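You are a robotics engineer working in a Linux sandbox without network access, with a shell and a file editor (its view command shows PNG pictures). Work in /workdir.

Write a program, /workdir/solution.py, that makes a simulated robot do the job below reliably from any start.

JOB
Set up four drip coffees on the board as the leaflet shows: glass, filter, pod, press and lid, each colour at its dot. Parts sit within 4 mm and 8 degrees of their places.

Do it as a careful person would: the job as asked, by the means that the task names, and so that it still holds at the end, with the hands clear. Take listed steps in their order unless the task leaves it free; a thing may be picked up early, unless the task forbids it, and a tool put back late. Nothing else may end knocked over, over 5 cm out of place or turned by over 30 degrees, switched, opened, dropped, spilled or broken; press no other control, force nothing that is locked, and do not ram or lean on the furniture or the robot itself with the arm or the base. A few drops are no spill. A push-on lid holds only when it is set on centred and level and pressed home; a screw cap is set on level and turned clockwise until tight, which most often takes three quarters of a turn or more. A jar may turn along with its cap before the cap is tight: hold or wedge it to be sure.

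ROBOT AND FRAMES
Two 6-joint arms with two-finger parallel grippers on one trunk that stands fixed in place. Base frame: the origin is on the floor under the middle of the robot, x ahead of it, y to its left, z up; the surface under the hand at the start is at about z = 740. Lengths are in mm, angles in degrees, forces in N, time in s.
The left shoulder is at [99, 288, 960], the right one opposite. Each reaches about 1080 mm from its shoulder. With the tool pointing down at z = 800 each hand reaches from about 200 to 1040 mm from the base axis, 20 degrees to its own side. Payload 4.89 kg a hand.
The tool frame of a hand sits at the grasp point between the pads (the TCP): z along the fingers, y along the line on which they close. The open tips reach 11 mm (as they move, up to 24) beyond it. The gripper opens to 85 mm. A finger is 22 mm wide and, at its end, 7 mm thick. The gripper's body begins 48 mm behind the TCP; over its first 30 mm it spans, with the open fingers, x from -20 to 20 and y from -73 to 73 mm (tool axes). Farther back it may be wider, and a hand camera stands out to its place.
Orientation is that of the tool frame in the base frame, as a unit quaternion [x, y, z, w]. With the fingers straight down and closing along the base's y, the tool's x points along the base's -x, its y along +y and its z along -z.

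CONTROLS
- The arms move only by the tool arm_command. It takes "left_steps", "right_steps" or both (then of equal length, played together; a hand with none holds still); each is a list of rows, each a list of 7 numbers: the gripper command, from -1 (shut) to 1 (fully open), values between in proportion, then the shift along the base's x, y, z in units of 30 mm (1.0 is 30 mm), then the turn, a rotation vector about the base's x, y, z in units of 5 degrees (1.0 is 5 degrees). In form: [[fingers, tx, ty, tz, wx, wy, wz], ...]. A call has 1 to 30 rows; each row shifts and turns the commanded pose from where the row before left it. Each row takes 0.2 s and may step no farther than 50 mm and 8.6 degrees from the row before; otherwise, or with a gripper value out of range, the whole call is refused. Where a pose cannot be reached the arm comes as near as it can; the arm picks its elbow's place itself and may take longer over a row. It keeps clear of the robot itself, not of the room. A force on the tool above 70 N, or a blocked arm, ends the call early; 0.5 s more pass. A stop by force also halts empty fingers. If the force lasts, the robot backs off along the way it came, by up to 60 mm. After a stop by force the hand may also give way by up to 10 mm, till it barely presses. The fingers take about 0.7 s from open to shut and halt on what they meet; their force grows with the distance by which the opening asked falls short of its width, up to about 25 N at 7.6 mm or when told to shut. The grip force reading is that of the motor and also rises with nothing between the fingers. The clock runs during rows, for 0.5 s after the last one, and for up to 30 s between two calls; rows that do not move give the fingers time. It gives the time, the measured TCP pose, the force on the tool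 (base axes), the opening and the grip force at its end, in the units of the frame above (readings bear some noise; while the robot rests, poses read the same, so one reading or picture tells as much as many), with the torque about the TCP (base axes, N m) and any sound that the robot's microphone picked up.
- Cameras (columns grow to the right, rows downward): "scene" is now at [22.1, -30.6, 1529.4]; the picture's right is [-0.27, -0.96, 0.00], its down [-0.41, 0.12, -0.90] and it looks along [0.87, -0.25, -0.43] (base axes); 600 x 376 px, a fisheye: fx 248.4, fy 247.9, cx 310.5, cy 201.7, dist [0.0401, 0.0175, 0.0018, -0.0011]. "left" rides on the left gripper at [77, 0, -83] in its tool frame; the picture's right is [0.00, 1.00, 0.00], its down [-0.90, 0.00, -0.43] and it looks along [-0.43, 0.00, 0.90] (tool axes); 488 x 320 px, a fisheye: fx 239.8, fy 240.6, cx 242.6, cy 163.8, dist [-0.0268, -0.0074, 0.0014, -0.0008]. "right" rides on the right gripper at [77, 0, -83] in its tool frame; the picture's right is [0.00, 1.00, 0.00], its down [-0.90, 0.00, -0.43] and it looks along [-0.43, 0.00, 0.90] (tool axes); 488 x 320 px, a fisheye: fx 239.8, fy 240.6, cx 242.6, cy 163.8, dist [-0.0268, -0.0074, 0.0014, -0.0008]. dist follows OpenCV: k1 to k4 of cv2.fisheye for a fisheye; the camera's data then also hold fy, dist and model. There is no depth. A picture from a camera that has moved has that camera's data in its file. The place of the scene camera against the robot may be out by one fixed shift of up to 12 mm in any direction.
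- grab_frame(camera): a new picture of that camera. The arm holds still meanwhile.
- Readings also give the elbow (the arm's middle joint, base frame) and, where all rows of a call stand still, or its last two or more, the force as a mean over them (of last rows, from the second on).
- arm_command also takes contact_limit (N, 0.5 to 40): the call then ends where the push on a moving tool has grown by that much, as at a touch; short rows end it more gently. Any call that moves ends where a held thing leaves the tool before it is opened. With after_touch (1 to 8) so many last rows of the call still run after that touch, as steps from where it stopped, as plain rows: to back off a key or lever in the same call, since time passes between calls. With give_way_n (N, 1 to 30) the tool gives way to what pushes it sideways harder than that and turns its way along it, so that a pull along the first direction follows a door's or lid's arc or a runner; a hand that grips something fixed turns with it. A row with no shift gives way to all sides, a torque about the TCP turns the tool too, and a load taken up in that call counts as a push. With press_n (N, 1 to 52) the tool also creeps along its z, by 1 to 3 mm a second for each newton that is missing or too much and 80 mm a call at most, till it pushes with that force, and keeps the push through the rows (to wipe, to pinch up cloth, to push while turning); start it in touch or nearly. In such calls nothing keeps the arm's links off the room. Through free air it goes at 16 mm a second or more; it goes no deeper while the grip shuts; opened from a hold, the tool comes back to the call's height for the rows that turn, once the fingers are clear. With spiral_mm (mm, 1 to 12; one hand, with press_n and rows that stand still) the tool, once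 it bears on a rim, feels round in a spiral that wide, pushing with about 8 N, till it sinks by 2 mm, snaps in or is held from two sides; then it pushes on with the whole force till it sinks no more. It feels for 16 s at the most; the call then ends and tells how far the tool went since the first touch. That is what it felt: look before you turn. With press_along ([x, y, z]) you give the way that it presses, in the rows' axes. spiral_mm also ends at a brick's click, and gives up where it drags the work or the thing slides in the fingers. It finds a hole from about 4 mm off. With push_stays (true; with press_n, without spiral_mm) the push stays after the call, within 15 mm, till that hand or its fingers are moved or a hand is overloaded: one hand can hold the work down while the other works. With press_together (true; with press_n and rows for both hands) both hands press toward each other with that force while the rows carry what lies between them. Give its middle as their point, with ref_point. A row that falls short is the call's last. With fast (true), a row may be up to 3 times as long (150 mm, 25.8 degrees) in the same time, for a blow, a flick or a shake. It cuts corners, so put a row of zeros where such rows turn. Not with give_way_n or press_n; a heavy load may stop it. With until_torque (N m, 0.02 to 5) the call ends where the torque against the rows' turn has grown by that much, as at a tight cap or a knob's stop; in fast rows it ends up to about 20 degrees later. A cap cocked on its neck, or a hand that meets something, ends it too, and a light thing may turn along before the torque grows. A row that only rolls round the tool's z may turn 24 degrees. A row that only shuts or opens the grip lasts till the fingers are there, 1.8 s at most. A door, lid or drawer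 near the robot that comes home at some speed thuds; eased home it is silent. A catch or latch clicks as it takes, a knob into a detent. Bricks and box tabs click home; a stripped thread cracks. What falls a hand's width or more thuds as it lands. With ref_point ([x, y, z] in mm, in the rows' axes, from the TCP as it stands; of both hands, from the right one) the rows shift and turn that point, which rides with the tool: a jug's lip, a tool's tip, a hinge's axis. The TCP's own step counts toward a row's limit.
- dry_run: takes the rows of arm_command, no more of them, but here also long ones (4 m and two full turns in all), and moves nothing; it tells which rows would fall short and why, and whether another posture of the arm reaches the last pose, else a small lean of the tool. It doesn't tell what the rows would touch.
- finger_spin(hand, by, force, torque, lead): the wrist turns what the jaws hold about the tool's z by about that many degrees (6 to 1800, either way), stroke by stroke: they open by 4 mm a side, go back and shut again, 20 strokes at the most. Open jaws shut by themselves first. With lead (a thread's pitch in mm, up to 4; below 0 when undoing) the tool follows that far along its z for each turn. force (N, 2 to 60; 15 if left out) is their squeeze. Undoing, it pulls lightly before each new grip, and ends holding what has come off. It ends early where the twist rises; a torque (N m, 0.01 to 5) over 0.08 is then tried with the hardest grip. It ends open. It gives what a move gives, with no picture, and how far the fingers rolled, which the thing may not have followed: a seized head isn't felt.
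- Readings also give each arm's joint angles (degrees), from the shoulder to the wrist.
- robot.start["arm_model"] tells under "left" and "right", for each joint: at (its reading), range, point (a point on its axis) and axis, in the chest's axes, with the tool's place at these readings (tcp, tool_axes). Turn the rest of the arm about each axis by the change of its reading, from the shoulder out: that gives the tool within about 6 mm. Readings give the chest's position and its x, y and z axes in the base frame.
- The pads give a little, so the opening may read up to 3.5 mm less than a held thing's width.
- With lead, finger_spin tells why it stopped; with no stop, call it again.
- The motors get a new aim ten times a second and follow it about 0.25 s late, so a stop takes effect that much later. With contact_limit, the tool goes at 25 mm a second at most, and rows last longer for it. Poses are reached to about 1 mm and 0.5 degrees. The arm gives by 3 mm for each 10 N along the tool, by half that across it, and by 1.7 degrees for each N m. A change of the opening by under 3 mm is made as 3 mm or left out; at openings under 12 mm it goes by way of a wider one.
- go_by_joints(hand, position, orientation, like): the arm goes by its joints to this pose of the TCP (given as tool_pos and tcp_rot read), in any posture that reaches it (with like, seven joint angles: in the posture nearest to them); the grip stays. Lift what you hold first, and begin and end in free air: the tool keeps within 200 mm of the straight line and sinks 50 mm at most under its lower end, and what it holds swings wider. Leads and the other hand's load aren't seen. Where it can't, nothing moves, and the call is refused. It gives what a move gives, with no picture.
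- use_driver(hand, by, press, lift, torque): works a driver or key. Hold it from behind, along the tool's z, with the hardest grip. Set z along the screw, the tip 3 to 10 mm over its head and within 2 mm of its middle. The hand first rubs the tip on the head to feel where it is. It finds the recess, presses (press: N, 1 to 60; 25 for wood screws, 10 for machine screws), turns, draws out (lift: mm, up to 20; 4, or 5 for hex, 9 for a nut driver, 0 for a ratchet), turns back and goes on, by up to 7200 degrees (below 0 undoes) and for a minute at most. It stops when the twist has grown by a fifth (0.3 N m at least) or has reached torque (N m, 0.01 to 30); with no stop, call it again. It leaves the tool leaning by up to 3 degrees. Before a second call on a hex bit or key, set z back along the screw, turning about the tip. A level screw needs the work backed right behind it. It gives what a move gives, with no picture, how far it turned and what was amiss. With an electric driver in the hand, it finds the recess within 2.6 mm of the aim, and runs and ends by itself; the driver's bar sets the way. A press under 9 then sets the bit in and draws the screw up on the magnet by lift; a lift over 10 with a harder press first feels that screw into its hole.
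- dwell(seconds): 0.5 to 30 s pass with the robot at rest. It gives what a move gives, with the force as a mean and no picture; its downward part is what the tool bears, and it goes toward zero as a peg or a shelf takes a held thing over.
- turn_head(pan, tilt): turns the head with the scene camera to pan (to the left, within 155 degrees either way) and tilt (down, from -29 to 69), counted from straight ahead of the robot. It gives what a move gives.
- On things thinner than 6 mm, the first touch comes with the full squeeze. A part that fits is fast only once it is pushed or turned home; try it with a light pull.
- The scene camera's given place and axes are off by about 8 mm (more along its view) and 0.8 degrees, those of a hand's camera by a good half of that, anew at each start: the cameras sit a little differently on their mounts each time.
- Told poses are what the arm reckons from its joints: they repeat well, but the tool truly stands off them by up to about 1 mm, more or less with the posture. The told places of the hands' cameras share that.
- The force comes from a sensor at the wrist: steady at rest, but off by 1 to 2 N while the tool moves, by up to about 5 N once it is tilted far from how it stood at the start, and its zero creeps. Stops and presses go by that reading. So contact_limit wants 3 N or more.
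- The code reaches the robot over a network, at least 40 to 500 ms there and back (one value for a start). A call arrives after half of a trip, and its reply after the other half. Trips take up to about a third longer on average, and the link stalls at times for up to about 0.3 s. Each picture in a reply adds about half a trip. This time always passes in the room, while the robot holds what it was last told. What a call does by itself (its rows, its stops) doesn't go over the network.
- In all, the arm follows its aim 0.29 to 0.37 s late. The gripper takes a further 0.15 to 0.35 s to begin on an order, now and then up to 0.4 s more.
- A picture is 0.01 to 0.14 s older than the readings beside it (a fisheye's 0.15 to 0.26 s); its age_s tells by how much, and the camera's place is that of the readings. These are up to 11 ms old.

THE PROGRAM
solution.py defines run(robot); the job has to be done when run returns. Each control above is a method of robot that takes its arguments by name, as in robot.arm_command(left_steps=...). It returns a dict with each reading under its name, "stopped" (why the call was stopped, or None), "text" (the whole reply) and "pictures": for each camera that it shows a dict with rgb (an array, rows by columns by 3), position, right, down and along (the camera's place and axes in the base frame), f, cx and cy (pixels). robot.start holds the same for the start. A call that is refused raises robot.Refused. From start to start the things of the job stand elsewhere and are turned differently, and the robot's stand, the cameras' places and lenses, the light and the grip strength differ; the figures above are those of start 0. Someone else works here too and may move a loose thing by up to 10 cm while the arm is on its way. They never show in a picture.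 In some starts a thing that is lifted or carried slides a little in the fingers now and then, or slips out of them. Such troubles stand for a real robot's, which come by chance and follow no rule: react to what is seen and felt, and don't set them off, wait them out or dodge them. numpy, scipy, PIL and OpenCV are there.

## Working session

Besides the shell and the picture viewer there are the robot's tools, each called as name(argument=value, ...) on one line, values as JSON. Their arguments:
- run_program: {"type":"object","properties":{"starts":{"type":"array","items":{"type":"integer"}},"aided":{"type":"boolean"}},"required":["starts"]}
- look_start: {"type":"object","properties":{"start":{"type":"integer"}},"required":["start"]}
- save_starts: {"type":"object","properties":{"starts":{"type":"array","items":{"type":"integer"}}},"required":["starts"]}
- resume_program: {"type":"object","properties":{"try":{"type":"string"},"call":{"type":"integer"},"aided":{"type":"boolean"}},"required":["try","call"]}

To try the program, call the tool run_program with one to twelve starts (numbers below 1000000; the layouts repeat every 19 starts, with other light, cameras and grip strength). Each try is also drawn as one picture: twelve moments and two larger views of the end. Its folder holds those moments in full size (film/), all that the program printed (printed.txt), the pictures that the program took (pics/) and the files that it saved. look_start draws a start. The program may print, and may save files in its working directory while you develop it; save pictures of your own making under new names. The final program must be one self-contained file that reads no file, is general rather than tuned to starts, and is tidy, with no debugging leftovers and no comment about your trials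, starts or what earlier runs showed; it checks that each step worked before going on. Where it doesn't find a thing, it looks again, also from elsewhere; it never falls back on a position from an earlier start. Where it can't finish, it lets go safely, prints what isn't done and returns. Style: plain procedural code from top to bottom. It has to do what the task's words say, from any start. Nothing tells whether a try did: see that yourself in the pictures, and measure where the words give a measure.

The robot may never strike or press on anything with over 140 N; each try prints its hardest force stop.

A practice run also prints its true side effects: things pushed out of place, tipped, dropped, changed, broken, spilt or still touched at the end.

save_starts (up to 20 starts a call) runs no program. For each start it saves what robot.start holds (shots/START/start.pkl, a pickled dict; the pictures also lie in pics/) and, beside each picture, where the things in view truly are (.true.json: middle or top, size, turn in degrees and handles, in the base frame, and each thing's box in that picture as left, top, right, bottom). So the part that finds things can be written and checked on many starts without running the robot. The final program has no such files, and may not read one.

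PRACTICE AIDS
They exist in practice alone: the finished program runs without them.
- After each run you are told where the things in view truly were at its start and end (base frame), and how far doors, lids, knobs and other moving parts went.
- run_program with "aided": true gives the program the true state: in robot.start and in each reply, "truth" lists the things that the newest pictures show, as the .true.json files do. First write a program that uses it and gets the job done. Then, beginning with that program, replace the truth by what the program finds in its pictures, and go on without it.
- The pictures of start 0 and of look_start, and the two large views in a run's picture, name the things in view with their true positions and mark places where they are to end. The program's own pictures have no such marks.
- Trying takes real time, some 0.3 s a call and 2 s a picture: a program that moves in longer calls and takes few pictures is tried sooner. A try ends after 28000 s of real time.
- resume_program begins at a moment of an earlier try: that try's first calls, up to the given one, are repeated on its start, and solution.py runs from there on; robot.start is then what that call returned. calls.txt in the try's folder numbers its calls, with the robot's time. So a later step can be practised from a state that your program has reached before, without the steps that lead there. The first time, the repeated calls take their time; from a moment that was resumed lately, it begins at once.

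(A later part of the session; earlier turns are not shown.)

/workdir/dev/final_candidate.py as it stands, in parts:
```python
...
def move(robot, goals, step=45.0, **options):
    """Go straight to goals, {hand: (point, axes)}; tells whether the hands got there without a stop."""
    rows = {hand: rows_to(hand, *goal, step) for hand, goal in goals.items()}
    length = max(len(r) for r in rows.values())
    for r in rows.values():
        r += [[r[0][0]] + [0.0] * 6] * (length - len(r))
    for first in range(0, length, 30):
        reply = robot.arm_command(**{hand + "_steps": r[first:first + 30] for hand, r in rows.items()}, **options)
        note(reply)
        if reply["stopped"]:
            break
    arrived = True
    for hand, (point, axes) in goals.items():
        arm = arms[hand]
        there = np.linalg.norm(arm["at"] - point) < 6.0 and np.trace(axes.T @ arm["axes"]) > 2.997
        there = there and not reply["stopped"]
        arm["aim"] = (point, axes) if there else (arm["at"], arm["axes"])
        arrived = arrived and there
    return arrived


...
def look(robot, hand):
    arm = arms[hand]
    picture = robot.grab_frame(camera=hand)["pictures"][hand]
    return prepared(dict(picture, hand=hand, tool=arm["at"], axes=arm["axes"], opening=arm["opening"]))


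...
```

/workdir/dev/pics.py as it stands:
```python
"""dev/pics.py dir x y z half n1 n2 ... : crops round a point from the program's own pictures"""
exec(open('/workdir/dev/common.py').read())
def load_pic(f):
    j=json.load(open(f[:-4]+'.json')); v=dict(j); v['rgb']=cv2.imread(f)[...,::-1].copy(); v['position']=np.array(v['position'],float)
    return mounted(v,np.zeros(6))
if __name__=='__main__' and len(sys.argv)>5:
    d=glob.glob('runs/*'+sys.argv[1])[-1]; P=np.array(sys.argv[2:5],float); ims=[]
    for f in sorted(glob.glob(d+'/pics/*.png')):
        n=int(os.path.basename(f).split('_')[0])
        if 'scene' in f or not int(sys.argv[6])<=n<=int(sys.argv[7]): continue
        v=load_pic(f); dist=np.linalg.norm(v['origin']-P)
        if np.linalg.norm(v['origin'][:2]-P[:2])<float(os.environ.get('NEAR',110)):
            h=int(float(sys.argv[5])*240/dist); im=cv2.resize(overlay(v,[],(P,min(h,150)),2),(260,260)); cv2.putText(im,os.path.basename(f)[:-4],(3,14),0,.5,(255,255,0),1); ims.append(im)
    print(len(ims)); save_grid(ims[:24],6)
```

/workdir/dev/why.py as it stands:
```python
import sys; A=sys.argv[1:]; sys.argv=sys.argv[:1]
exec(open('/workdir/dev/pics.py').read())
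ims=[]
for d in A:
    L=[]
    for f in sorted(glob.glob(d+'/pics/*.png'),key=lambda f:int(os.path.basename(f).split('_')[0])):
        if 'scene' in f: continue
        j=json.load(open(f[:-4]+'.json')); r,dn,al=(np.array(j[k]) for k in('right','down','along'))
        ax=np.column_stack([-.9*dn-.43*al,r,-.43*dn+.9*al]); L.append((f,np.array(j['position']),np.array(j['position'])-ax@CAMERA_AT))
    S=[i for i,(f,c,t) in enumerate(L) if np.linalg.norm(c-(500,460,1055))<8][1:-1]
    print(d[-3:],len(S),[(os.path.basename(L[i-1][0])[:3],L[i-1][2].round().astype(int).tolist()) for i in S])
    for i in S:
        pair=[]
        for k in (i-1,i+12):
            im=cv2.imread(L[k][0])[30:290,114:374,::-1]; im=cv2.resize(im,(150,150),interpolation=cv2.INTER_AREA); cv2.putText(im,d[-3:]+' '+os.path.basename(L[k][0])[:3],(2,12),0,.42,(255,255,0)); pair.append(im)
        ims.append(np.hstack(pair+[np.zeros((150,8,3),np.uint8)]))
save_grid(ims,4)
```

View /workdir/view/b.png

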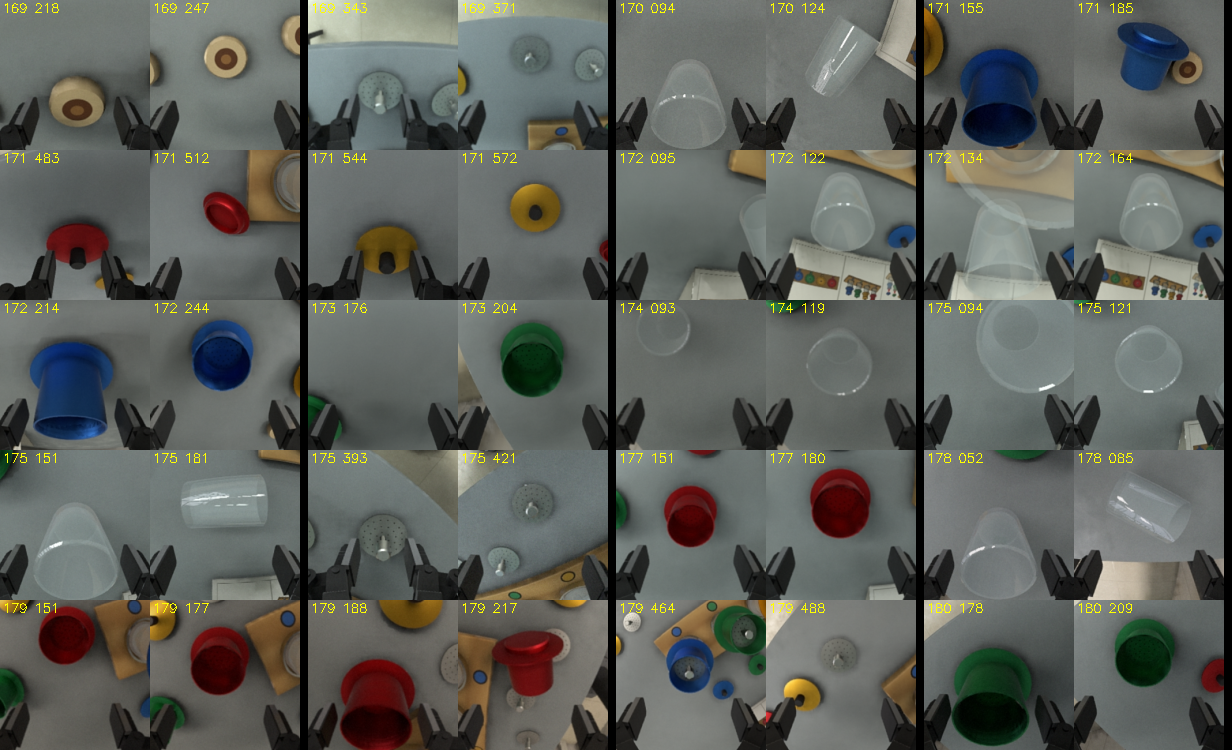

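View /workdir/view/c.png

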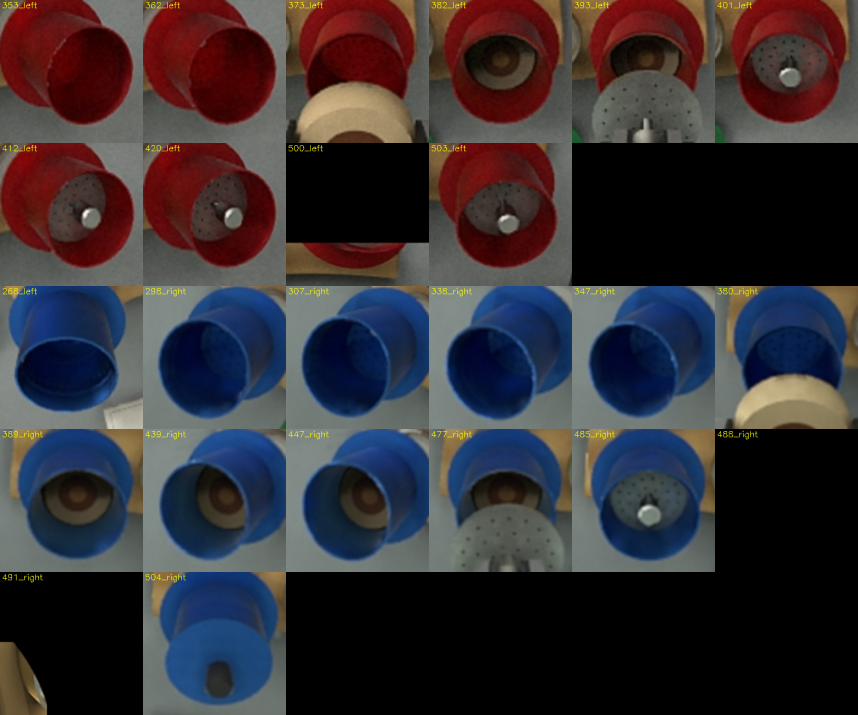

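```bash
cd /workdir && for r in 009 013; do grep -c "left the tool" runs/${r}_*/log.txt | cut -d: -f2 | tr '\n' ' '; echo; done; python3 dev/why.py runs/015_* | cut -c1-6 | tr '\n' ';'; echo; sed -n 131,141p runs/020_start172/calls.txt | tr '\n' ';'; echo; sed -n 212,221p runs/020_start172/calls.txt | tr '\n' ';'; echo; sed -n 440,468p runs/020_start179/calls.txt | tr '\n' ';' | sed 's/arm_command/a/g; s/grab_frame/G/g'; python3 - <<'F'
import cv2,glob,os,numpy as np
ims=[]
for f in sorted(glob.glob('/workdir/runs/020_start179/pics/*.png')):
    n=int(os.path.basename(f).split('_')[0])
    if 432<=n<=464 or 488<=n<=512:
        im=cv2.resize(cv2.imread(f)[20:300,104:384],(190,190),interpolation=cv2.INTER_AREA); cv2.putText(im,str(n),(2,12),0,.45,(0,255,255)); ims.append(im)
ims=ims[:18]; ims+=[ims[0]*0]*(-len(ims)%6)
cv2.imwrite('/workdir/view/a.png',np.vstack([np.hstack(ims[i:i+6]) for i in range(0,len(ims),6)]))
F
```

```text
0 0 1 0 0 0 0 2 1 1 1 0 
0 0 1 0 0 0 0 0 0 0 0 1 
157 0 ;158 0 ;159 11;160 1 ;161 0 ;162 1 ;163 1 ;164 0 ;165 1 ;166 3 ;167 0 ;168 0 ;
131 265.4 s grab_frame;132 268.1 s arm_command;133 268.2 s grab_frame;134 268.5 s grab_frame;135 300.3 s arm_command;136 302.9 s arm_command;137 304.5 s arm_command;138 304.6 s grab_frame;139 305.8 s arm_command;140 311.2 s arm_command;141 313.1 s arm_command;
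212 461.0 s arm_command;213 467.8 s arm_command;214 469.1 s arm_command;215 470.5 s arm_command;216 470.6 s grab_frame;217 477.9 s arm_command;218 482.7 s arm_command;219 482.9 s grab_frame;220 484.1 s arm_command;221 487.9 s arm_command;
440 901.8 s a;441 904.7 s a;442 907.6 s a;443 907.8 s G;444 909.0 s a;445 911.8 s a;446 913.9 s a;447 914.1 s G;448 918.4 s a;449 921.2 s a;450 921.4 s G;451 922.7 s a;452 926.5 s a;453 926.7 s G;454 928.5 s a;455 930.8 s a;456 933.4 s a;457 933.6 s G;458 935.0 s a;459 936.2 s a;460 937.2 s a;461 943.4 s a;462 944.9 s a;463 946.5 s a;464 948.3 s a;465 948.5 s G;466 952.5 s a;467 955.4 s a;468 956.6 s a;
```

View /workdir/view/a.png

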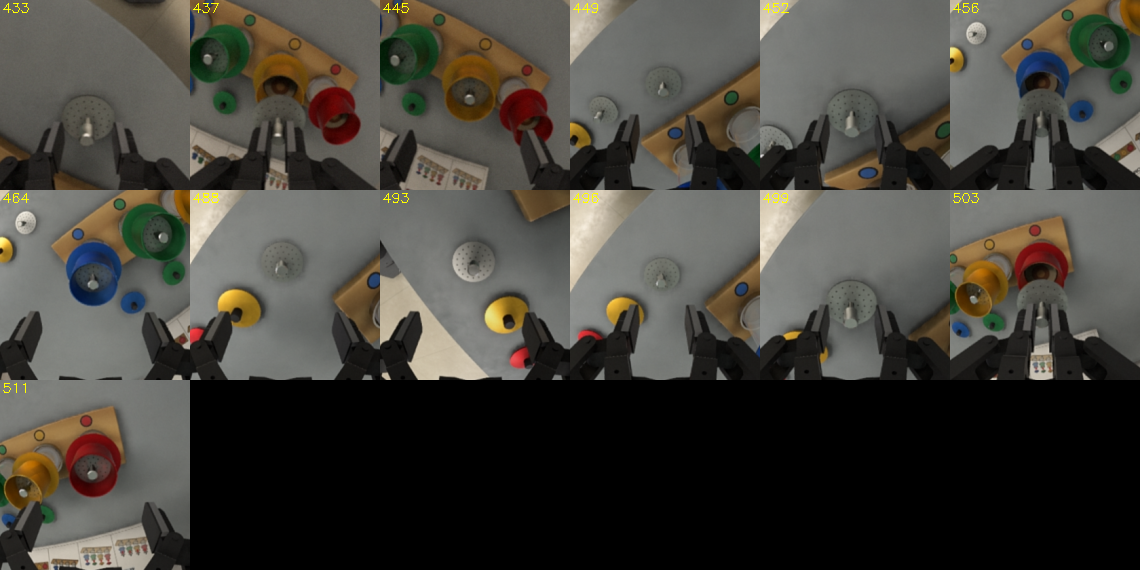

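run_program(starts=[181,182,183,184,185,186,187,188,189,190,191,192])

```text
start 181: the program ran to its end; ended at 719 s after 423 calls; force stops 0; side effects: none; picture: runs/021_start181/film.png
truly, at the start (base frame, mm): coffee glass middle [883.0, 281.0, 783.0], turned 170.0 degrees; drip filter middle [726.0, -243.0, 771.0], turned -180.0 degrees; coffee pod middle [644.0, 460.0, 749.0], turned 53.0 degrees; filter press middle [617.0, 107.0, 756.0], turned -166.0 degrees; filter lid middle [615.0, -358.0, 754.0], turned -83.0 degrees; coffee glass middle [863.0, -178.0, 783.0], turned 55.0 degrees; drip filter middle [783.0, 368.0, 771.0], turned 173.0 degrees; coffee pod middle [557.0, 398.0, 749.0], turned -166.0 degrees; filter press middle [587.0, 31.0, 756.0], turned -102.0 degrees; filter lid middle [614.0, -263.0, 754.0], turned -103.0 degrees; coffee glass middle [969.0, 448.0, 783.0], turned 165.0 degrees; drip filter middle [773.0, -357.0, 771.0], turned -59.0 degrees; coffee pod middle [618.0, 318.0, 749.0], turned 173.0 degrees; filter press middle [623.0, -61.0, 756.0], turned 18.0 degrees; filter lid middle [892.0, 123.0, 754.0], turned -92.0 degrees; coffee glass middle [900.0, -289.0, 783.0], turned 142.0 degrees
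truly, at the end (base frame, mm): coffee glass middle [754.0, 99.0, 801.0], turned 133.0 degrees; drip filter middle [754.0, 198.0, 867.0], turned -142.0 degrees; filter lid middle [754.0, 198.0, 906.0], turned -38.0 degrees; coffee glass middle [753.0, 1.0, 801.0], turned 85.0 degrees; drip filter middle [753.0, 98.0, 867.0], turned 136.0 degrees; filter lid middle [754.0, 98.0, 906.0], turned -73.0 degrees; coffee glass middle [753.0, 197.0, 801.0], turned 151.0 degrees; drip filter middle [754.0, 2.0, 867.0], turned -21.0 degrees; filter lid middle [754.0, 2.0, 906.0], turned -54.0 degrees; coffee glass middle [752.0, -97.0, 801.0], turned 158.0 degrees; drip filter middle [753.0, -98.0, 867.0], turned 159.0 degrees; filter lid middle [753.0, -97.0, 906.0], turned 91.0 degrees

start 182: the program ran to its end; ended at 818 s after 458 calls; force stops 0; side effects: none; picture: runs/021_start182/film.png
truly, at the start (base frame, mm): coffee glass middle [769.0, 114.0, 783.0], turned 22.0 degrees; drip filter middle [571.0, -391.0, 771.0], turned -83.0 degrees; coffee pod middle [617.0, 431.0, 749.0], turned -55.0 degrees; filter press middle [475.0, -29.0, 756.0], turned 84.0 degrees; filter lid middle [537.0, -512.0, 754.0], turned -4.0 degrees; coffee glass middle [841.0, -287.0, 783.0], turned 86.0 degrees; drip filter middle [606.0, 175.0, 771.0], turned -91.0 degrees; coffee pod middle [572.0, 318.0, 749.0], turned -30.0 degrees; filter press middle [467.0, -140.0, 756.0], turned -93.0 degrees; filter lid middle [476.0, -380.0, 754.0], turned 174.0 degrees; coffee glass middle [745.0, 406.0, 783.0], turned 44.0 degrees; drip filter middle [690.0, -393.0, 771.0], turned -87.0 degrees; coffee pod middle [488.0, 242.0, 749.0], turned 167.0 degrees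; filter press middle [486.0, -216.0, 756.0], turned -142.0 degrees; filter lid middle [785.0, -20.0, 754.0], turned 86.0 degrees; coffee glass middle [861.0, -465.0, 783.0], turned 124.0 degrees
truly, at the end (base frame, mm): coffee glass middle [652.0, -52.0, 801.0], turned -1.0 degrees; drip filter middle [654.0, 46.0, 867.0], turned -38.0 degrees; filter lid middle [654.0, 46.0, 906.0], turned 56.0 degrees; coffee glass middle [654.0, -148.0, 801.0], turned 124.0 degrees; drip filter middle [653.0, -52.0, 867.0], turned -113.0 degrees; filter lid middle [654.0, -52.0, 906.0], turned -149.0 degrees; coffee glass middle [653.0, 45.0, 801.0], turned 15.0 degrees; drip filter middle [654.0, -149.0, 867.0], turned -50.0 degrees; filter lid middle [654.0, -149.0, 906.0], turned 56.0 degrees; coffee glass middle [652.0, -247.0, 801.0], turned 139.0 degrees; drip filter middle [653.0, -247.0, 867.0], turned -53.0 degrees; filter lid middle [654.0, -247.0, 906.0], turned -141.0 degrees

start 183: the program ran to its end; ended at 802 s after 457 calls; force stops 0; side effects: none; picture: runs/021_start183/film.png
truly, at the start (base frame, mm): coffee glass middle [833.0, 244.0, 783.0], turned 162.0 degrees; drip filter middle [687.0, -274.0, 771.0], turned -81.0 degrees; coffee pod middle [516.0, 409.0, 749.0], turned -1.0 degrees; filter press middle [505.0, 49.0, 756.0], turned -67.0 degrees; filter lid middle [546.0, -529.0, 754.0], turned 6.0 degrees; coffee glass middle [811.0, -262.0, 783.0], turned -66.0 degrees; drip filter middle [702.0, 307.0, 771.0], turned -89.0 degrees; coffee pod middle [584.0, 317.0, 749.0], turned 147.0 degrees; filter press middle [520.0, -40.0, 756.0], turned -27.0 degrees; filter lid middle [566.0, -277.0, 754.0], turned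 41.0 degrees; coffee glass middle [875.0, 336.0, 783.0], turned -173.0 degrees; drip filter middle [624.0, -383.0, 771.0], turned -96.0 degrees; coffee pod middle [500.0, 273.0, 749.0], turned -97.0 degrees; filter press middle [469.0, -127.0, 756.0], turned -83.0 degrees; filter lid middle [784.0, 43.0, 754.0], turned -32.0 degrees; coffee glass middle [746.0, -486.0, 783.0], turned 143.0 degrees
truly, at the end (base frame, mm): coffee glass middle [652.0, 48.0, 801.0], turned 117.0 degrees; drip filter middle [653.0, 146.0, 867.0], turned -43.0 degrees; filter lid middle [653.0, 147.0, 906.0], turned 73.0 degrees; coffee glass middle [653.0, -49.0, 801.0], turned -29.0 degrees; drip filter middle [651.0, 49.0, 867.0], turned -92.0 degrees; filter lid middle [652.0, 49.0, 906.0], turned 71.0 degrees; coffee glass middle [652.0, 146.0, 801.0], turned 149.0 degrees; drip filter middle [654.0, -49.0, 867.0], turned -59.0 degrees; filter lid middle [653.0, -49.0, 906.0], turned -24.0 degrees; coffee glass middle [653.0, -147.0, 801.0], turned 172.0 degrees; drip filter middle [653.0, -148.0, 867.0], turned -8.0 degrees; filter lid middle [653.0, -147.0, 906.0], turned -37.0 degrees

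start 184: the program ran to its end; ended at 722 s after 422 calls; force stops 0; side effects: none; picture: runs/021_start184/film.png
truly, at the start (base frame, mm): coffee glass middle [776.0, 351.0, 783.0], turned -12.0 degrees; drip filter middle [614.0, -252.0, 771.0], turned -62.0 degrees; coffee pod middle [475.0, 439.0, 749.0], turned -105.0 degrees; filter press middle [507.0, 88.0, 756.0], turned -84.0 degrees; filter lid middle [515.0, -367.0, 754.0], turned -169.0 degrees; coffee glass middle [831.0, -232.0, 783.0], turned -155.0 degrees; drip filter middle [653.0, 353.0, 771.0], turned -100.0 degrees; coffee pod middle [555.0, 369.0, 749.0], turned -96.0 degrees; filter press middle [516.0, 16.0, 756.0], turned -86.0 degrees; filter lid middle [492.0, -274.0, 754.0], turned -64.0 degrees; coffee glass middle [866.0, 415.0, 783.0], turned 115.0 degrees; drip filter middle [691.0, -394.0, 771.0], turned -140.0 degrees; coffee pod middle [486.0, 270.0, 749.0], turned -128.0 degrees; filter press middle [479.0, -86.0, 756.0], turned -88.0 degrees; filter lid middle [791.0, 109.0, 754.0], turned -2.0 degrees; coffee glass middle [828.0, -331.0, 783.0], turned -25.0 degrees
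truly, at the end (base frame, mm): coffee glass middle [653.0, 196.0, 801.0], turned -57.0 degrees; drip filter middle [654.0, 197.0, 867.0], turned -25.0 degrees; filter lid middle [654.0, 197.0, 906.0], turned -125.0 degrees; coffee glass middle [652.0, 1.0, 801.0], turned -155.0 degrees; drip filter middle [653.0, 99.0, 867.0], turned -137.0 degrees; filter lid middle [654.0, 99.0, 906.0], turned -34.0 degrees; coffee glass middle [653.0, 98.0, 801.0], turned 92.0 degrees; drip filter middle [653.0, 1.0, 867.0], turned -102.0 degrees; filter lid middle [653.0, 0.0, 906.0], turned 6.0 degrees; coffee glass middle [653.0, -96.0, 801.0], turned 12.0 degrees; drip filter middle [654.0, -97.0, 867.0], turned 144.0 degrees; filter lid middle [654.0, -97.0, 906.0], turned -172.0 degrees

start 185: the program ran to its end; ended at 835 s after 423 calls; force stops 0; side effects: none; picture: runs/021_start185/film.png
truly, at the start (base frame, mm): coffee glass middle [778.0, 105.0, 783.0], turned -20.0 degrees; drip filter middle [609.0, -411.0, 771.0], turned -97.0 degrees; coffee pod middle [542.0, 324.0, 749.0], turned -80.0 degrees; filter press middle [503.0, -55.0, 756.0], turned 21.0 degrees; filter lid middle [547.0, -507.0, 754.0], turned -172.0 degrees; coffee glass middle [760.0, -393.0, 783.0], turned -101.0 degrees; drip filter middle [661.0, 180.0, 771.0], turned -107.0 degrees; coffee pod middle [565.0, 213.0, 749.0], turned 78.0 degrees; filter press middle [495.0, -128.0, 756.0], turned -90.0 degrees; filter lid middle [491.0, -409.0, 754.0], turned -76.0 degrees; coffee glass middle [910.0, 251.0, 783.0], turned -154.0 degrees; drip filter middle [698.0, -607.0, 771.0], turned -132.0 degrees; coffee pod middle [519.0, 112.0, 749.0], turned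 -98.0 degrees; filter press middle [520.0, -203.0, 756.0], turned 119.0 degrees; filter lid middle [770.0, -76.0, 754.0], turned -127.0 degrees; coffee glass middle [853.0, -555.0, 783.0], turned -35.0 degrees
truly, at the end (base frame, mm): coffee glass middle [653.0, -52.0, 801.0], turned -39.0 degrees; drip filter middle [653.0, 46.0, 867.0], turned -52.0 degrees; filter lid middle [653.0, 46.0, 906.0], turned -119.0 degrees; coffee glass middle [653.0, -149.0, 801.0], turned -56.0 degrees; drip filter middle [652.0, -52.0, 867.0], turned -130.0 degrees; filter lid middle [653.0, -51.0, 906.0], turned -38.0 degrees; coffee glass middle [654.0, 46.0, 801.0], turned -176.0 degrees; drip filter middle [653.0, -148.0, 867.0], turned -72.0 degrees; filter lid middle [653.0, -148.0, 906.0], turned -61.0 degrees; coffee glass middle [653.0, -247.0, 801.0], turned -7.0 degrees; drip filter middle [653.0, -248.0, 867.0], turned 141.0 degrees; filter lid middle [654.0, -248.0, 906.0], turned -86.0 degrees

start 186: the program ran to its end; ended at 812 s after 421 calls; force stops 0; side effects: none; picture: runs/021_start186/film.png
truly, at the start (base frame, mm): coffee glass middle [813.0, 132.0, 783.0], turned 178.0 degrees; drip filter middle [674.0, -327.0, 771.0], turned -74.0 degrees; coffee pod middle [567.0, 379.0, 749.0], turned -21.0 degrees; filter press middle [518.0, 2.0, 756.0], turned -92.0 degrees; filter lid middle [560.0, -391.0, 754.0], turned -115.0 degrees; coffee glass middle [793.0, -300.0, 783.0], turned 19.0 degrees; drip filter middle [625.0, 223.0, 771.0], turned -80.0 degrees; coffee pod middle [510.0, 268.0, 749.0], turned -119.0 degrees; filter press middle [464.0, -93.0, 756.0], turned -97.0 degrees; filter lid middle [437.0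, -315.0, 754.0], turned 27.0 degrees; coffee glass middle [782.0, 254.0, 783.0], turned -37.0 degrees; drip filter middle [676.0, -537.0, 771.0], turned -100.0 degrees; coffee pod middle [457.0, 185.0, 749.0], turned -169.0 degrees; filter press middle [477.0, -172.0, 756.0], turned -83.0 degrees; filter lid middle [804.0, 1.0, 754.0], turned 51.0 degrees; coffee glass middle [908.0, -354.0, 783.0], turned -26.0 degrees
truly, at the end (base frame, mm): coffee glass middle [654.0, -1.0, 801.0], turned 163.0 degrees; drip filter middle [654.0, 97.0, 867.0], turned -37.0 degrees; filter lid middle [654.0, 98.0, 906.0], turned -70.0 degrees; coffee glass middle [654.0, -198.0, 801.0], turned 56.0 degrees; drip filter middle [653.0, -1.0, 867.0], turned -103.0 degrees; filter lid middle [654.0, -1.0, 906.0], turned 57.0 degrees; coffee glass middle [653.0, 97.0, 801.0], turned -75.0 degrees; drip filter middle [653.0, -100.0, 867.0], turned -48.0 degrees; filter lid middle [654.0, -99.0, 906.0], turned 51.0 degrees; coffee glass middle [653.0, -99.0, 801.0], turned -4.0 degrees; drip filter middle [654.0, -197.0, 867.0], turned -153.0 degrees; filter lid middle [654.0, -198.0, 906.0], turned -80.0 degrees

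start 187: the program ran to its end; ended at 800 s after 460 calls; force stops 0; side effects: none; picture: runs/021_start187/film.png
truly, at the start (base frame, mm): coffee glass middle [871.0, 228.0, 783.0], turned -76.0 degrees; drip filter middle [721.0, -235.0, 771.0], turned -88.0 degrees; coffee pod middle [540.0, 453.0, 749.0], turned 147.0 degrees; filter press middle [545.0, 105.0, 756.0], turned -90.0 degrees; filter lid middle [528.0, -363.0, 754.0], turned -102.0 degrees; coffee glass middle [846.0, -201.0, 783.0], turned 75.0 degrees; drip filter middle [806.0, 345.0, 771.0], turned -59.0 degrees; coffee pod middle [637.0, 402.0, 749.0], turned -58.0 degrees; filter press middle [581.0, 28.0, 756.0], turned 95.0 degrees; filter lid middle [570.0, -246.0, 754.0], turned -167.0 degrees; coffee glass middle [882.0, 489.0, 783.0], turned 140.0 degrees; drip filter middle [727.0, -348.0, 771.0], turned -102.0 degrees; coffee pod middle [606.0, 303.0, 749.0], turned -94.0 degrees; filter press middle [545.0, -64.0, 756.0], turned 151.0 degrees; filter lid middle [856.0, 110.0, 754.0], turned 101.0 degrees; coffee glass middle [881.0, -291.0, 783.0], turned -109.0 degrees
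truly, at the end (base frame, mm): coffee glass middle [703.0, 98.0, 801.0], turned -108.0 degrees; drip filter middle [703.0, 198.0, 867.0], turned -58.0 degrees; filter lid middle [704.0, 198.0, 906.0], turned -57.0 degrees; coffee glass middle [702.0, 2.0, 801.0], turned 105.0 degrees; drip filter middle [703.0, 97.0, 867.0], turned -96.0 degrees; filter lid middle [703.0, 98.0, 906.0], turned -144.0 degrees; coffee glass middle [703.0, 197.0, 801.0], turned 117.0 degrees; drip filter middle [703.0, 1.0, 867.0], turned -65.0 degrees; filter lid middle [703.0, 0.0, 906.0], turned 101.0 degrees; coffee glass middle [703.0, -98.0, 801.0], turned -72.0 degrees; drip filter middle [702.0, -98.0, 867.0], turned 9.0 degrees; filter lid middle [703.0, -98.0, 906.0], turned -21.0 degrees

start 188: the program ran to its end; ended at 795 s after 424 calls; force stops 0; side effects: none; picture: runs/021_start188/film.png
truly, at the start (base frame, mm): coffee glass middle [874.0, 126.0, 783.0], turned -87.0 degrees; drip filter middle [706.0, -389.0, 771.0], turned 104.0 degrees; coffee pod middle [599.0, 348.0, 749.0], turned -92.0 degrees; filter press middle [611.0, -55.0, 756.0], turned 61.0 degrees; filter lid middle [601.0, -518.0, 754.0], turned -76.0 degrees; coffee glass middle [819.0, -365.0, 783.0], turned -140.0 degrees; drip filter middle [733.0, 191.0, 771.0], turned -85.0 degrees; coffee pod middle [626.0, 257.0, 749.0], turned -173.0 degrees; filter press middle [595.0, -128.0, 756.0], turned -90.0 degrees; filter lid middle [606.0, -431.0, 754.0], turned -179.0 degrees; coffee glass middle [857.0, 251.0, 783.0], turned 37.0 degrees; drip filter middle [748.0, -518.0, 771.0], turned -72.0 degrees; coffee pod middle [641.0, 145.0, 749.0], turned -97.0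 degrees; filter press middle [584.0, -214.0, 756.0], turned 45.0 degrees; filter lid middle [920.0, -2.0, 754.0], turned 82.0 degrees; coffee glass middle [860.0, -465.0, 783.0], turned -4.0 degrees
truly, at the end (base frame, mm): coffee glass middle [752.0, -52.0, 801.0], turned -95.0 degrees; drip filter middle [754.0, 46.0, 867.0], turned 134.0 degrees; filter lid middle [755.0, 47.0, 906.0], turned -31.0 degrees; coffee glass middle [753.0, -247.0, 801.0], turned -103.0 degrees; drip filter middle [752.0, -52.0, 867.0], turned -108.0 degrees; filter lid middle [753.0, -51.0, 906.0], turned -149.0 degrees; coffee glass middle [753.0, 47.0, 801.0], turned -1.0 degrees; drip filter middle [754.0, -148.0, 867.0], turned -20.0 degrees; filter lid middle [753.0, -148.0, 906.0], turned 104.0 degrees; coffee glass middle [753.0, -149.0, 801.0], turned 48.0 degrees; drip filter middle [754.0, -248.0, 867.0], turned 98.0 degrees; filter lid middle [754.0, -248.0, 906.0], turned 36.0 degrees

start 189: the program ran to its end; ended at 732 s after 425 calls; force stops 0; side effects: none; picture: runs/021_start189/film.png
truly, at the start (base frame, mm): coffee glass middle [747.0, 330.0, 783.0], turned 57.0 degrees; drip filter middle [648.0, -305.0, 771.0], turned -79.0 degrees; coffee pod middle [496.0, 393.0, 749.0], turned 103.0 degrees; filter press middle [439.0, -7.0, 756.0], turned 158.0 degrees; filter lid middle [564.0, -517.0, 754.0], turned 131.0 degrees; coffee glass middle [829.0, -304.0, 783.0], turned -138.0 degrees; drip filter middle [617.0, 291.0, 771.0], turned -99.0 degrees; coffee pod middle [482.0, 307.0, 749.0], turned 116.0 degrees; filter press middle [526.0, 1.0, 756.0], turned 92.0 degrees; filter lid middle [517.0, -361.0, 754.0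], turned -101.0 degrees; coffee glass middle [868.0, 371.0, 783.0], turned -5.0 degrees; drip filter middle [698.0, -463.0, 771.0], turned -164.0 degrees; coffee pod middle [541.0, 175.0, 749.0], turned -76.0 degrees; filter press middle [510.0, -117.0, 756.0], turned 92.0 degrees; filter lid middle [798.0, 66.0, 754.0], turned 108.0 degrees; coffee glass middle [864.0, -429.0, 783.0], turned 171.0 degrees
truly, at the end (base frame, mm): coffee glass middle [653.0, 147.0, 801.0], turned 20.0 degrees; drip filter middle [653.0, 147.0, 867.0], turned -41.0 degrees; filter lid middle [654.0, 147.0, 906.0], turned -169.0 degrees; coffee glass middle [654.0, -49.0, 801.0], turned -100.0 degrees; drip filter middle [652.0, 48.0, 867.0], turned -130.0 degrees; filter lid middle [654.0, 48.0, 906.0], turned -64.0 degrees; coffee glass middle [652.0, 49.0, 801.0], turned -35.0 degrees; drip filter middle [654.0, -49.0, 867.0], turned -119.0 degrees; filter lid middle [653.0, -49.0, 906.0], turned 93.0 degrees; coffee glass middle [652.0, -147.0, 801.0], turned -166.0 degrees; drip filter middle [653.0, -146.0, 867.0], turned -99.0 degrees; filter lid middle [653.0, -147.0, 906.0], turned 48.0 degrees

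start 190: the program ran to its end; ended at 772 s after 424 calls; force stops 0; side effects: none; picture: runs/021_start190/film.png
truly, at the start (base frame, mm): coffee glass middle [882.0, 275.0, 783.0], turned 144.0 degrees; drip filter middle [861.0, -234.0, 771.0], turned -81.0 degrees; coffee pod middle [843.0, 485.0, 749.0], turned -130.0 degrees; filter press middle [607.0, 85.0, 756.0], turned 148.0 degrees; filter lid middle [613.0, -355.0, 754.0], turned -68.0 degrees; coffee glass middle [870.0, -136.0, 783.0], turned -85.0 degrees; drip filter middle [721.0, 338.0, 771.0], turned -80.0 degrees; coffee pod middle [596.0, 392.0, 749.0], turned -109.0 degrees; filter press middle [604.0, 6.0, 756.0], turned -170.0 degrees; filter lid middle [709.0, -308.0, 754.0], turned 175.0 degrees; coffee glass middle [973.0, 445.0, 783.0], turned 47.0 degrees; drip filter middle [807.0, -346.0, 771.0], turned -96.0 degrees; coffee pod middle [578.0, 306.0, 749.0], turned 110.0 degrees; filter press middle [595.0, -61.0, 756.0], turned -90.0 degrees; filter lid middle [887.0, 72.0, 754.0], turned -180.0 degrees; coffee glass middle [971.0, -368.0, 783.0], turned -93.0 degrees
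truly, at the end (base frame, mm): coffee glass middle [752.0, 98.0, 801.0], turned 106.0 degrees; drip filter middle [754.0, 197.0, 867.0], turned -43.0 degrees; filter lid middle [754.0, 198.0, 906.0], turned -23.0 degrees; coffee glass middle [754.0, 0.0, 801.0], turned -69.0 degrees; drip filter middle [753.0, 98.0, 867.0], turned -118.0 degrees; filter lid middle [753.0, 98.0, 906.0], turned -155.0 degrees; coffee glass middle [753.0, 196.0, 801.0], turned 33.0 degrees; drip filter middle [753.0, 1.0, 867.0], turned -59.0 degrees; filter lid middle [754.0, 1.0, 906.0], turned -150.0 degrees; coffee glass middle [752.0, -97.0, 801.0], turned -78.0 degrees; drip filter middle [753.0, -97.0, 867.0], turned -135.0 degrees; filter lid middle [754.0, -98.0, 906.0], turned 35.0 degrees

start 191: the program ran to its end; ended at 419 s after 336 calls; force stops 0; side effects: none; picture: runs/021_start191/film.png
truly, at the start (base frame, mm): coffee glass middle [930.0, 212.0, 783.0], turned 148.0 degrees; drip filter middle [781.0, -294.0, 771.0], turned -68.0 degrees; coffee pod middle [730.0, 398.0, 749.0], turned 115.0 degrees; filter press middle [659.0, 48.0, 756.0], turned -96.0 degrees; filter lid middle [711.0, -413.0, 754.0], turned -64.0 degrees; coffee glass middle [921.0, -230.0, 783.0], turned -61.0 degrees; drip filter middle [744.0, 284.0, 771.0], turned -91.0 degrees; coffee pod middle [635.0, 321.0, 749.0], turned 81.0 degrees; filter press middle [641.0, -35.0, 756.0], turned -91.0 degrees; filter lid middle [655.0, -289.0, 754.0], turned -106.0 degrees; coffee glass middle [914.0, 438.0, 783.0], turned 16.0 degrees; drip filter middle [900.0, -478.0, 771.0], turned -118.0 degrees; coffee pod middle [651.0, 225.0, 749.0], turned 63.0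 degrees; filter press middle [676.0, -114.0, 756.0], turned -66.0 degrees; filter lid middle [914.0, 83.0, 754.0], turned 133.0 degrees; coffee glass middle [979.0, -341.0, 783.0], turned -150.0 degrees
truly, at the end (base frame, mm): coffee glass middle [1004.0, 195.0, 783.0], turned 145.0 degrees; drip filter middle [781.0, -294.0, 771.0], turned -68.0 degrees; coffee pod middle [730.0, 398.0, 749.0], turned 115.0 degrees; filter press middle [659.0, 48.0, 756.0], turned -96.0 degrees; filter lid middle [711.0, -413.0, 754.0], turned -64.0 degrees; coffee glass middle [803.0, -49.0, 801.0], turned -23.0 degrees; drip filter middle [744.0, 284.0, 771.0], turned -91.0 degrees; coffee pod middle [635.0, 321.0, 749.0], turned 81.0 degrees; filter press middle [641.0, -35.0, 756.0], turned -91.0 degrees; filter lid middle [655.0, -289.0, 754.0], turned -106.0 degrees; coffee glass middle [802.0, 146.0, 801.0], turned 2.0 degrees; drip filter middle [900.0, -478.0, 771.0], turned -118.0 degrees; coffee pod middle [651.0, 225.0, 749.0], turned 63.0 degrees; filter press middle [676.0, -114.0, 756.0], turned -66.0 degrees; filter lid middle [914.0, 83.0, 754.0], turned 133.0 degrees; coffee glass middle [803.0, -146.0, 801.0], turned -142.0 degrees
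Not done at ring 1 from the right: filter, pod, press, lid
Not done at ring 2 from the right: filter, pod, press, lid
Not done at ring 3 from the right: glass, filter, pod, press, lid
Not done at ring 4 from the right: filter, pod, press, lid

start 192: the program ran to its end; ended at 750 s after 422 calls; force stops 0; side effects: none; picture: runs/021_start192/film.png
truly, at the start (base frame, mm): coffee glass middle [877.0, 301.0, 783.0], turned 127.0 degrees; drip filter middle [818.0, -249.0, 771.0], turned 105.0 degrees; coffee pod middle [582.0, 496.0, 749.0], turned -173.0 degrees; filter press middle [560.0, 126.0, 756.0], turned 93.0 degrees; filter lid middle [706.0, -245.0, 754.0], turned 58.0 degrees; coffee glass middle [849.0, -132.0, 783.0], turned -91.0 degrees; drip filter middle [738.0, 331.0, 771.0], turned -81.0 degrees; coffee pod middle [594.0, 375.0, 749.0], turned -88.0 degrees; filter press middle [536.0, 46.0, 756.0], turned -67.0 degrees; filter lid middle [592.0, -253.0, 754.0], turned -43.0 degrees; coffee glass middle [799.0, 438.0, 783.0], turned 123.0 degrees; drip filter middle [727.0, -407.0, 771.0], turned 16.0 degrees; coffee pod middle [585.0, 274.0, 749.0], turned -24.0 degrees; filter press middle [570.0, -79.0, 756.0], turned -119.0 degrees; filter lid middle [860.0, 126.0, 754.0], turned 69.0 degrees; coffee glass middle [925.0, -291.0, 783.0], turned 162.0 degrees
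truly, at the end (base frame, mm): coffee glass middle [702.0, 98.0, 801.0], turned 89.0 degrees; drip filter middle [703.0, 197.0, 867.0], turned 142.0 degrees; filter lid middle [704.0, 198.0, 906.0], turned 96.0 degrees; coffee glass middle [703.0, 1.0, 801.0], turned -61.0 degrees; drip filter middle [702.0, 99.0, 867.0], turned -118.0 degrees; filter lid middle [703.0, 98.0, 906.0], turned -13.0 degrees; coffee glass middle [703.0, 197.0, 801.0], turned 70.0 degrees; drip filter middle [703.0, 1.0, 867.0], turned 54.0 degrees; filter lid middle [702.0, 1.0, 906.0], turned 62.0 degrees; coffee glass middle [702.0, -97.0, 801.0], turned 177.0 degrees; drip filter middle [703.0, -97.0, 867.0], turned -135.0 degrees; filter lid middle [704.0, -97.0, 906.0], turned 63.0 degrees
```

```bash
cd /workdir && ls runs | tail -20 && ls runs/021_start191 && cat runs/021_start191/printed.txt | tail -30 && wc -l solution.py && cmp solution.py dev/final_candidate.py
```

```text
020_start173
020_start174
020_start175
020_start176
020_start177
020_start178
020_start179
020_start180
021_start181
021_start182
021_start183
021_start184
021_start185
021_start186
021_start187
021_start188
021_start189
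021_start190
021_start191
021_start192
calls.txt
film
film.png
pics
printed.txt
solution.py
Not done at ring 1 from the right: filter, pod, press, lid
Not done at ring 2 from the right: filter, pod, press, lid
Not done at ring 3 from the right: glass, filter, pod, press, lid
Not done at ring 4 from the right: filter, pod, press, lid
1590 solution.py
```

View /workdir/runs/021_start191/film.png

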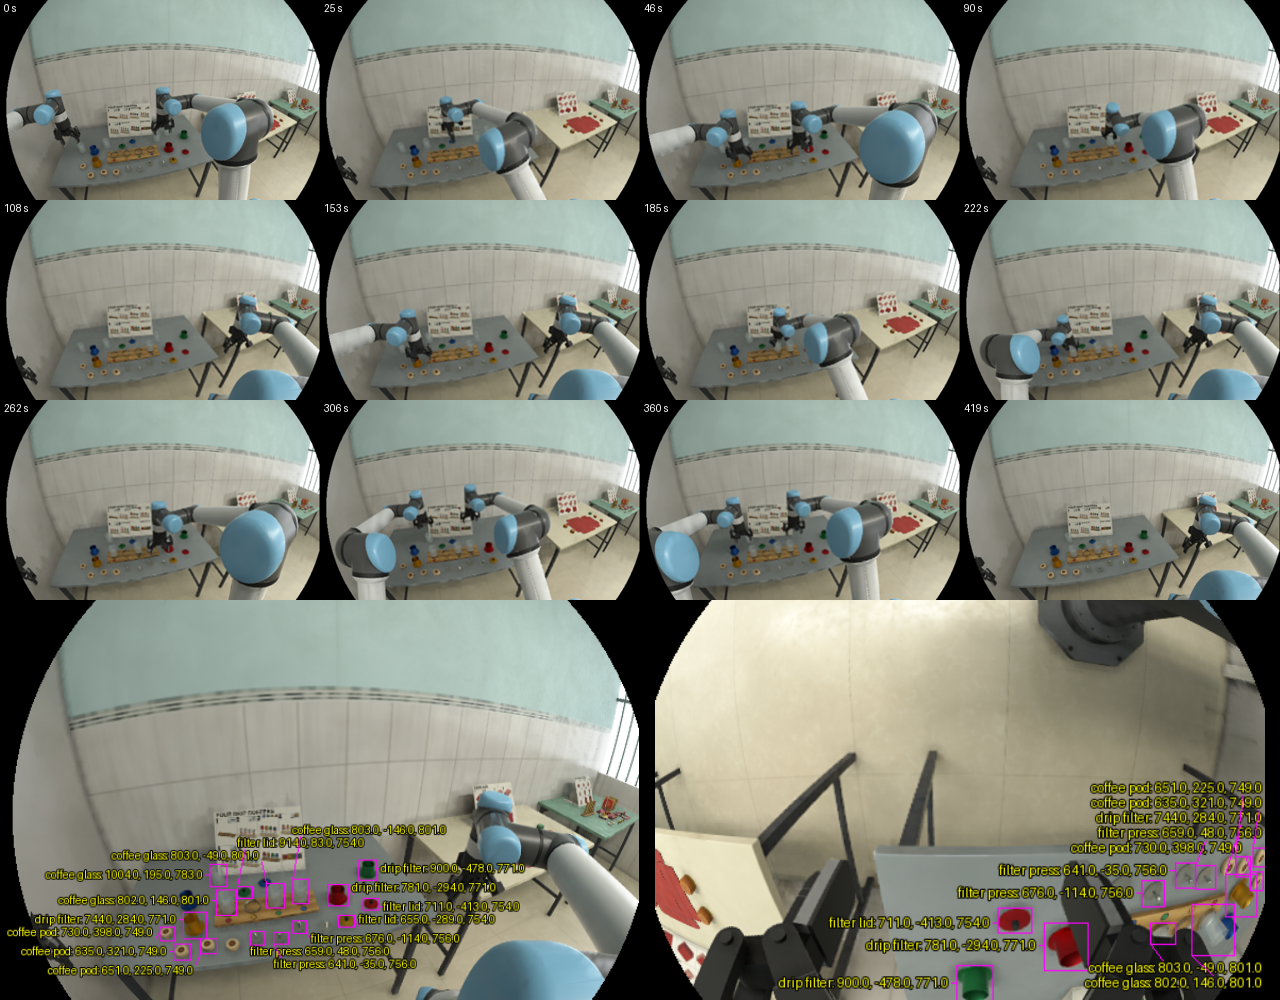

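```bash
cd /workdir && tail -60 runs/021_start191/calls.txt | cut -c1-200; ls runs/021_start191/pics | wc -l
```

```text
277 369.2 s arm_command
278 369.3 s grab_frame
279 369.4 s grab_frame
280 371.1 s arm_command
281 371.2 s grab_frame
282 371.3 s grab_frame
283 373.0 s arm_command
284 373.1 s grab_frame
285 373.2 s grab_frame
286 375.4 s arm_command
287 375.5 s grab_frame
288 375.6 s grab_frame
289 377.2 s arm_command
290 377.2 s grab_frame
291 377.4 s grab_frame
292 379.0 s arm_command
293 379.0 s grab_frame
294 379.1 s grab_frame
295 382.2 s arm_command
296 384.8 s arm_command
297 386.7 s arm_command
298 386.7 s grab_frame
299 386.8 s grab_frame
300 388.4 s arm_command
301 388.5 s grab_frame
302 388.6 s grab_frame
303 390.2 s arm_command
304 390.2 s grab_frame
305 390.4 s grab_frame
306 392.5 s arm_command
307 392.6 s grab_frame
308 392.7 s grab_frame
309 394.3 s arm_command
310 394.4 s grab_frame
311 394.5 s grab_frame
312 396.0 s arm_command
313 396.1 s grab_frame
314 396.2 s grab_frame
315 399.3 s arm_command
316 401.9 s arm_command
317 403.6 s arm_command
318 403.7 s grab_frame
319 403.8 s grab_frame
320 405.4 s arm_command
321 405.4 s grab_frame
322 405.6 s grab_frame
323 407.2 s arm_command
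324 407.2 s grab_frame
325 407.4 s grab_frame
326 409.5 s arm_command
327 409.6 s grab_frame
328 409.7 s grab_frame
329 411.4 s arm_command
330 411.5 s grab_frame
331 411.6 s grab_frame
332 413.3 s arm_command
333 413.4 s grab_frame
334 413.5 s grab_frame
335 416.2 s arm_command
336 418.8 s arm_command
362
```

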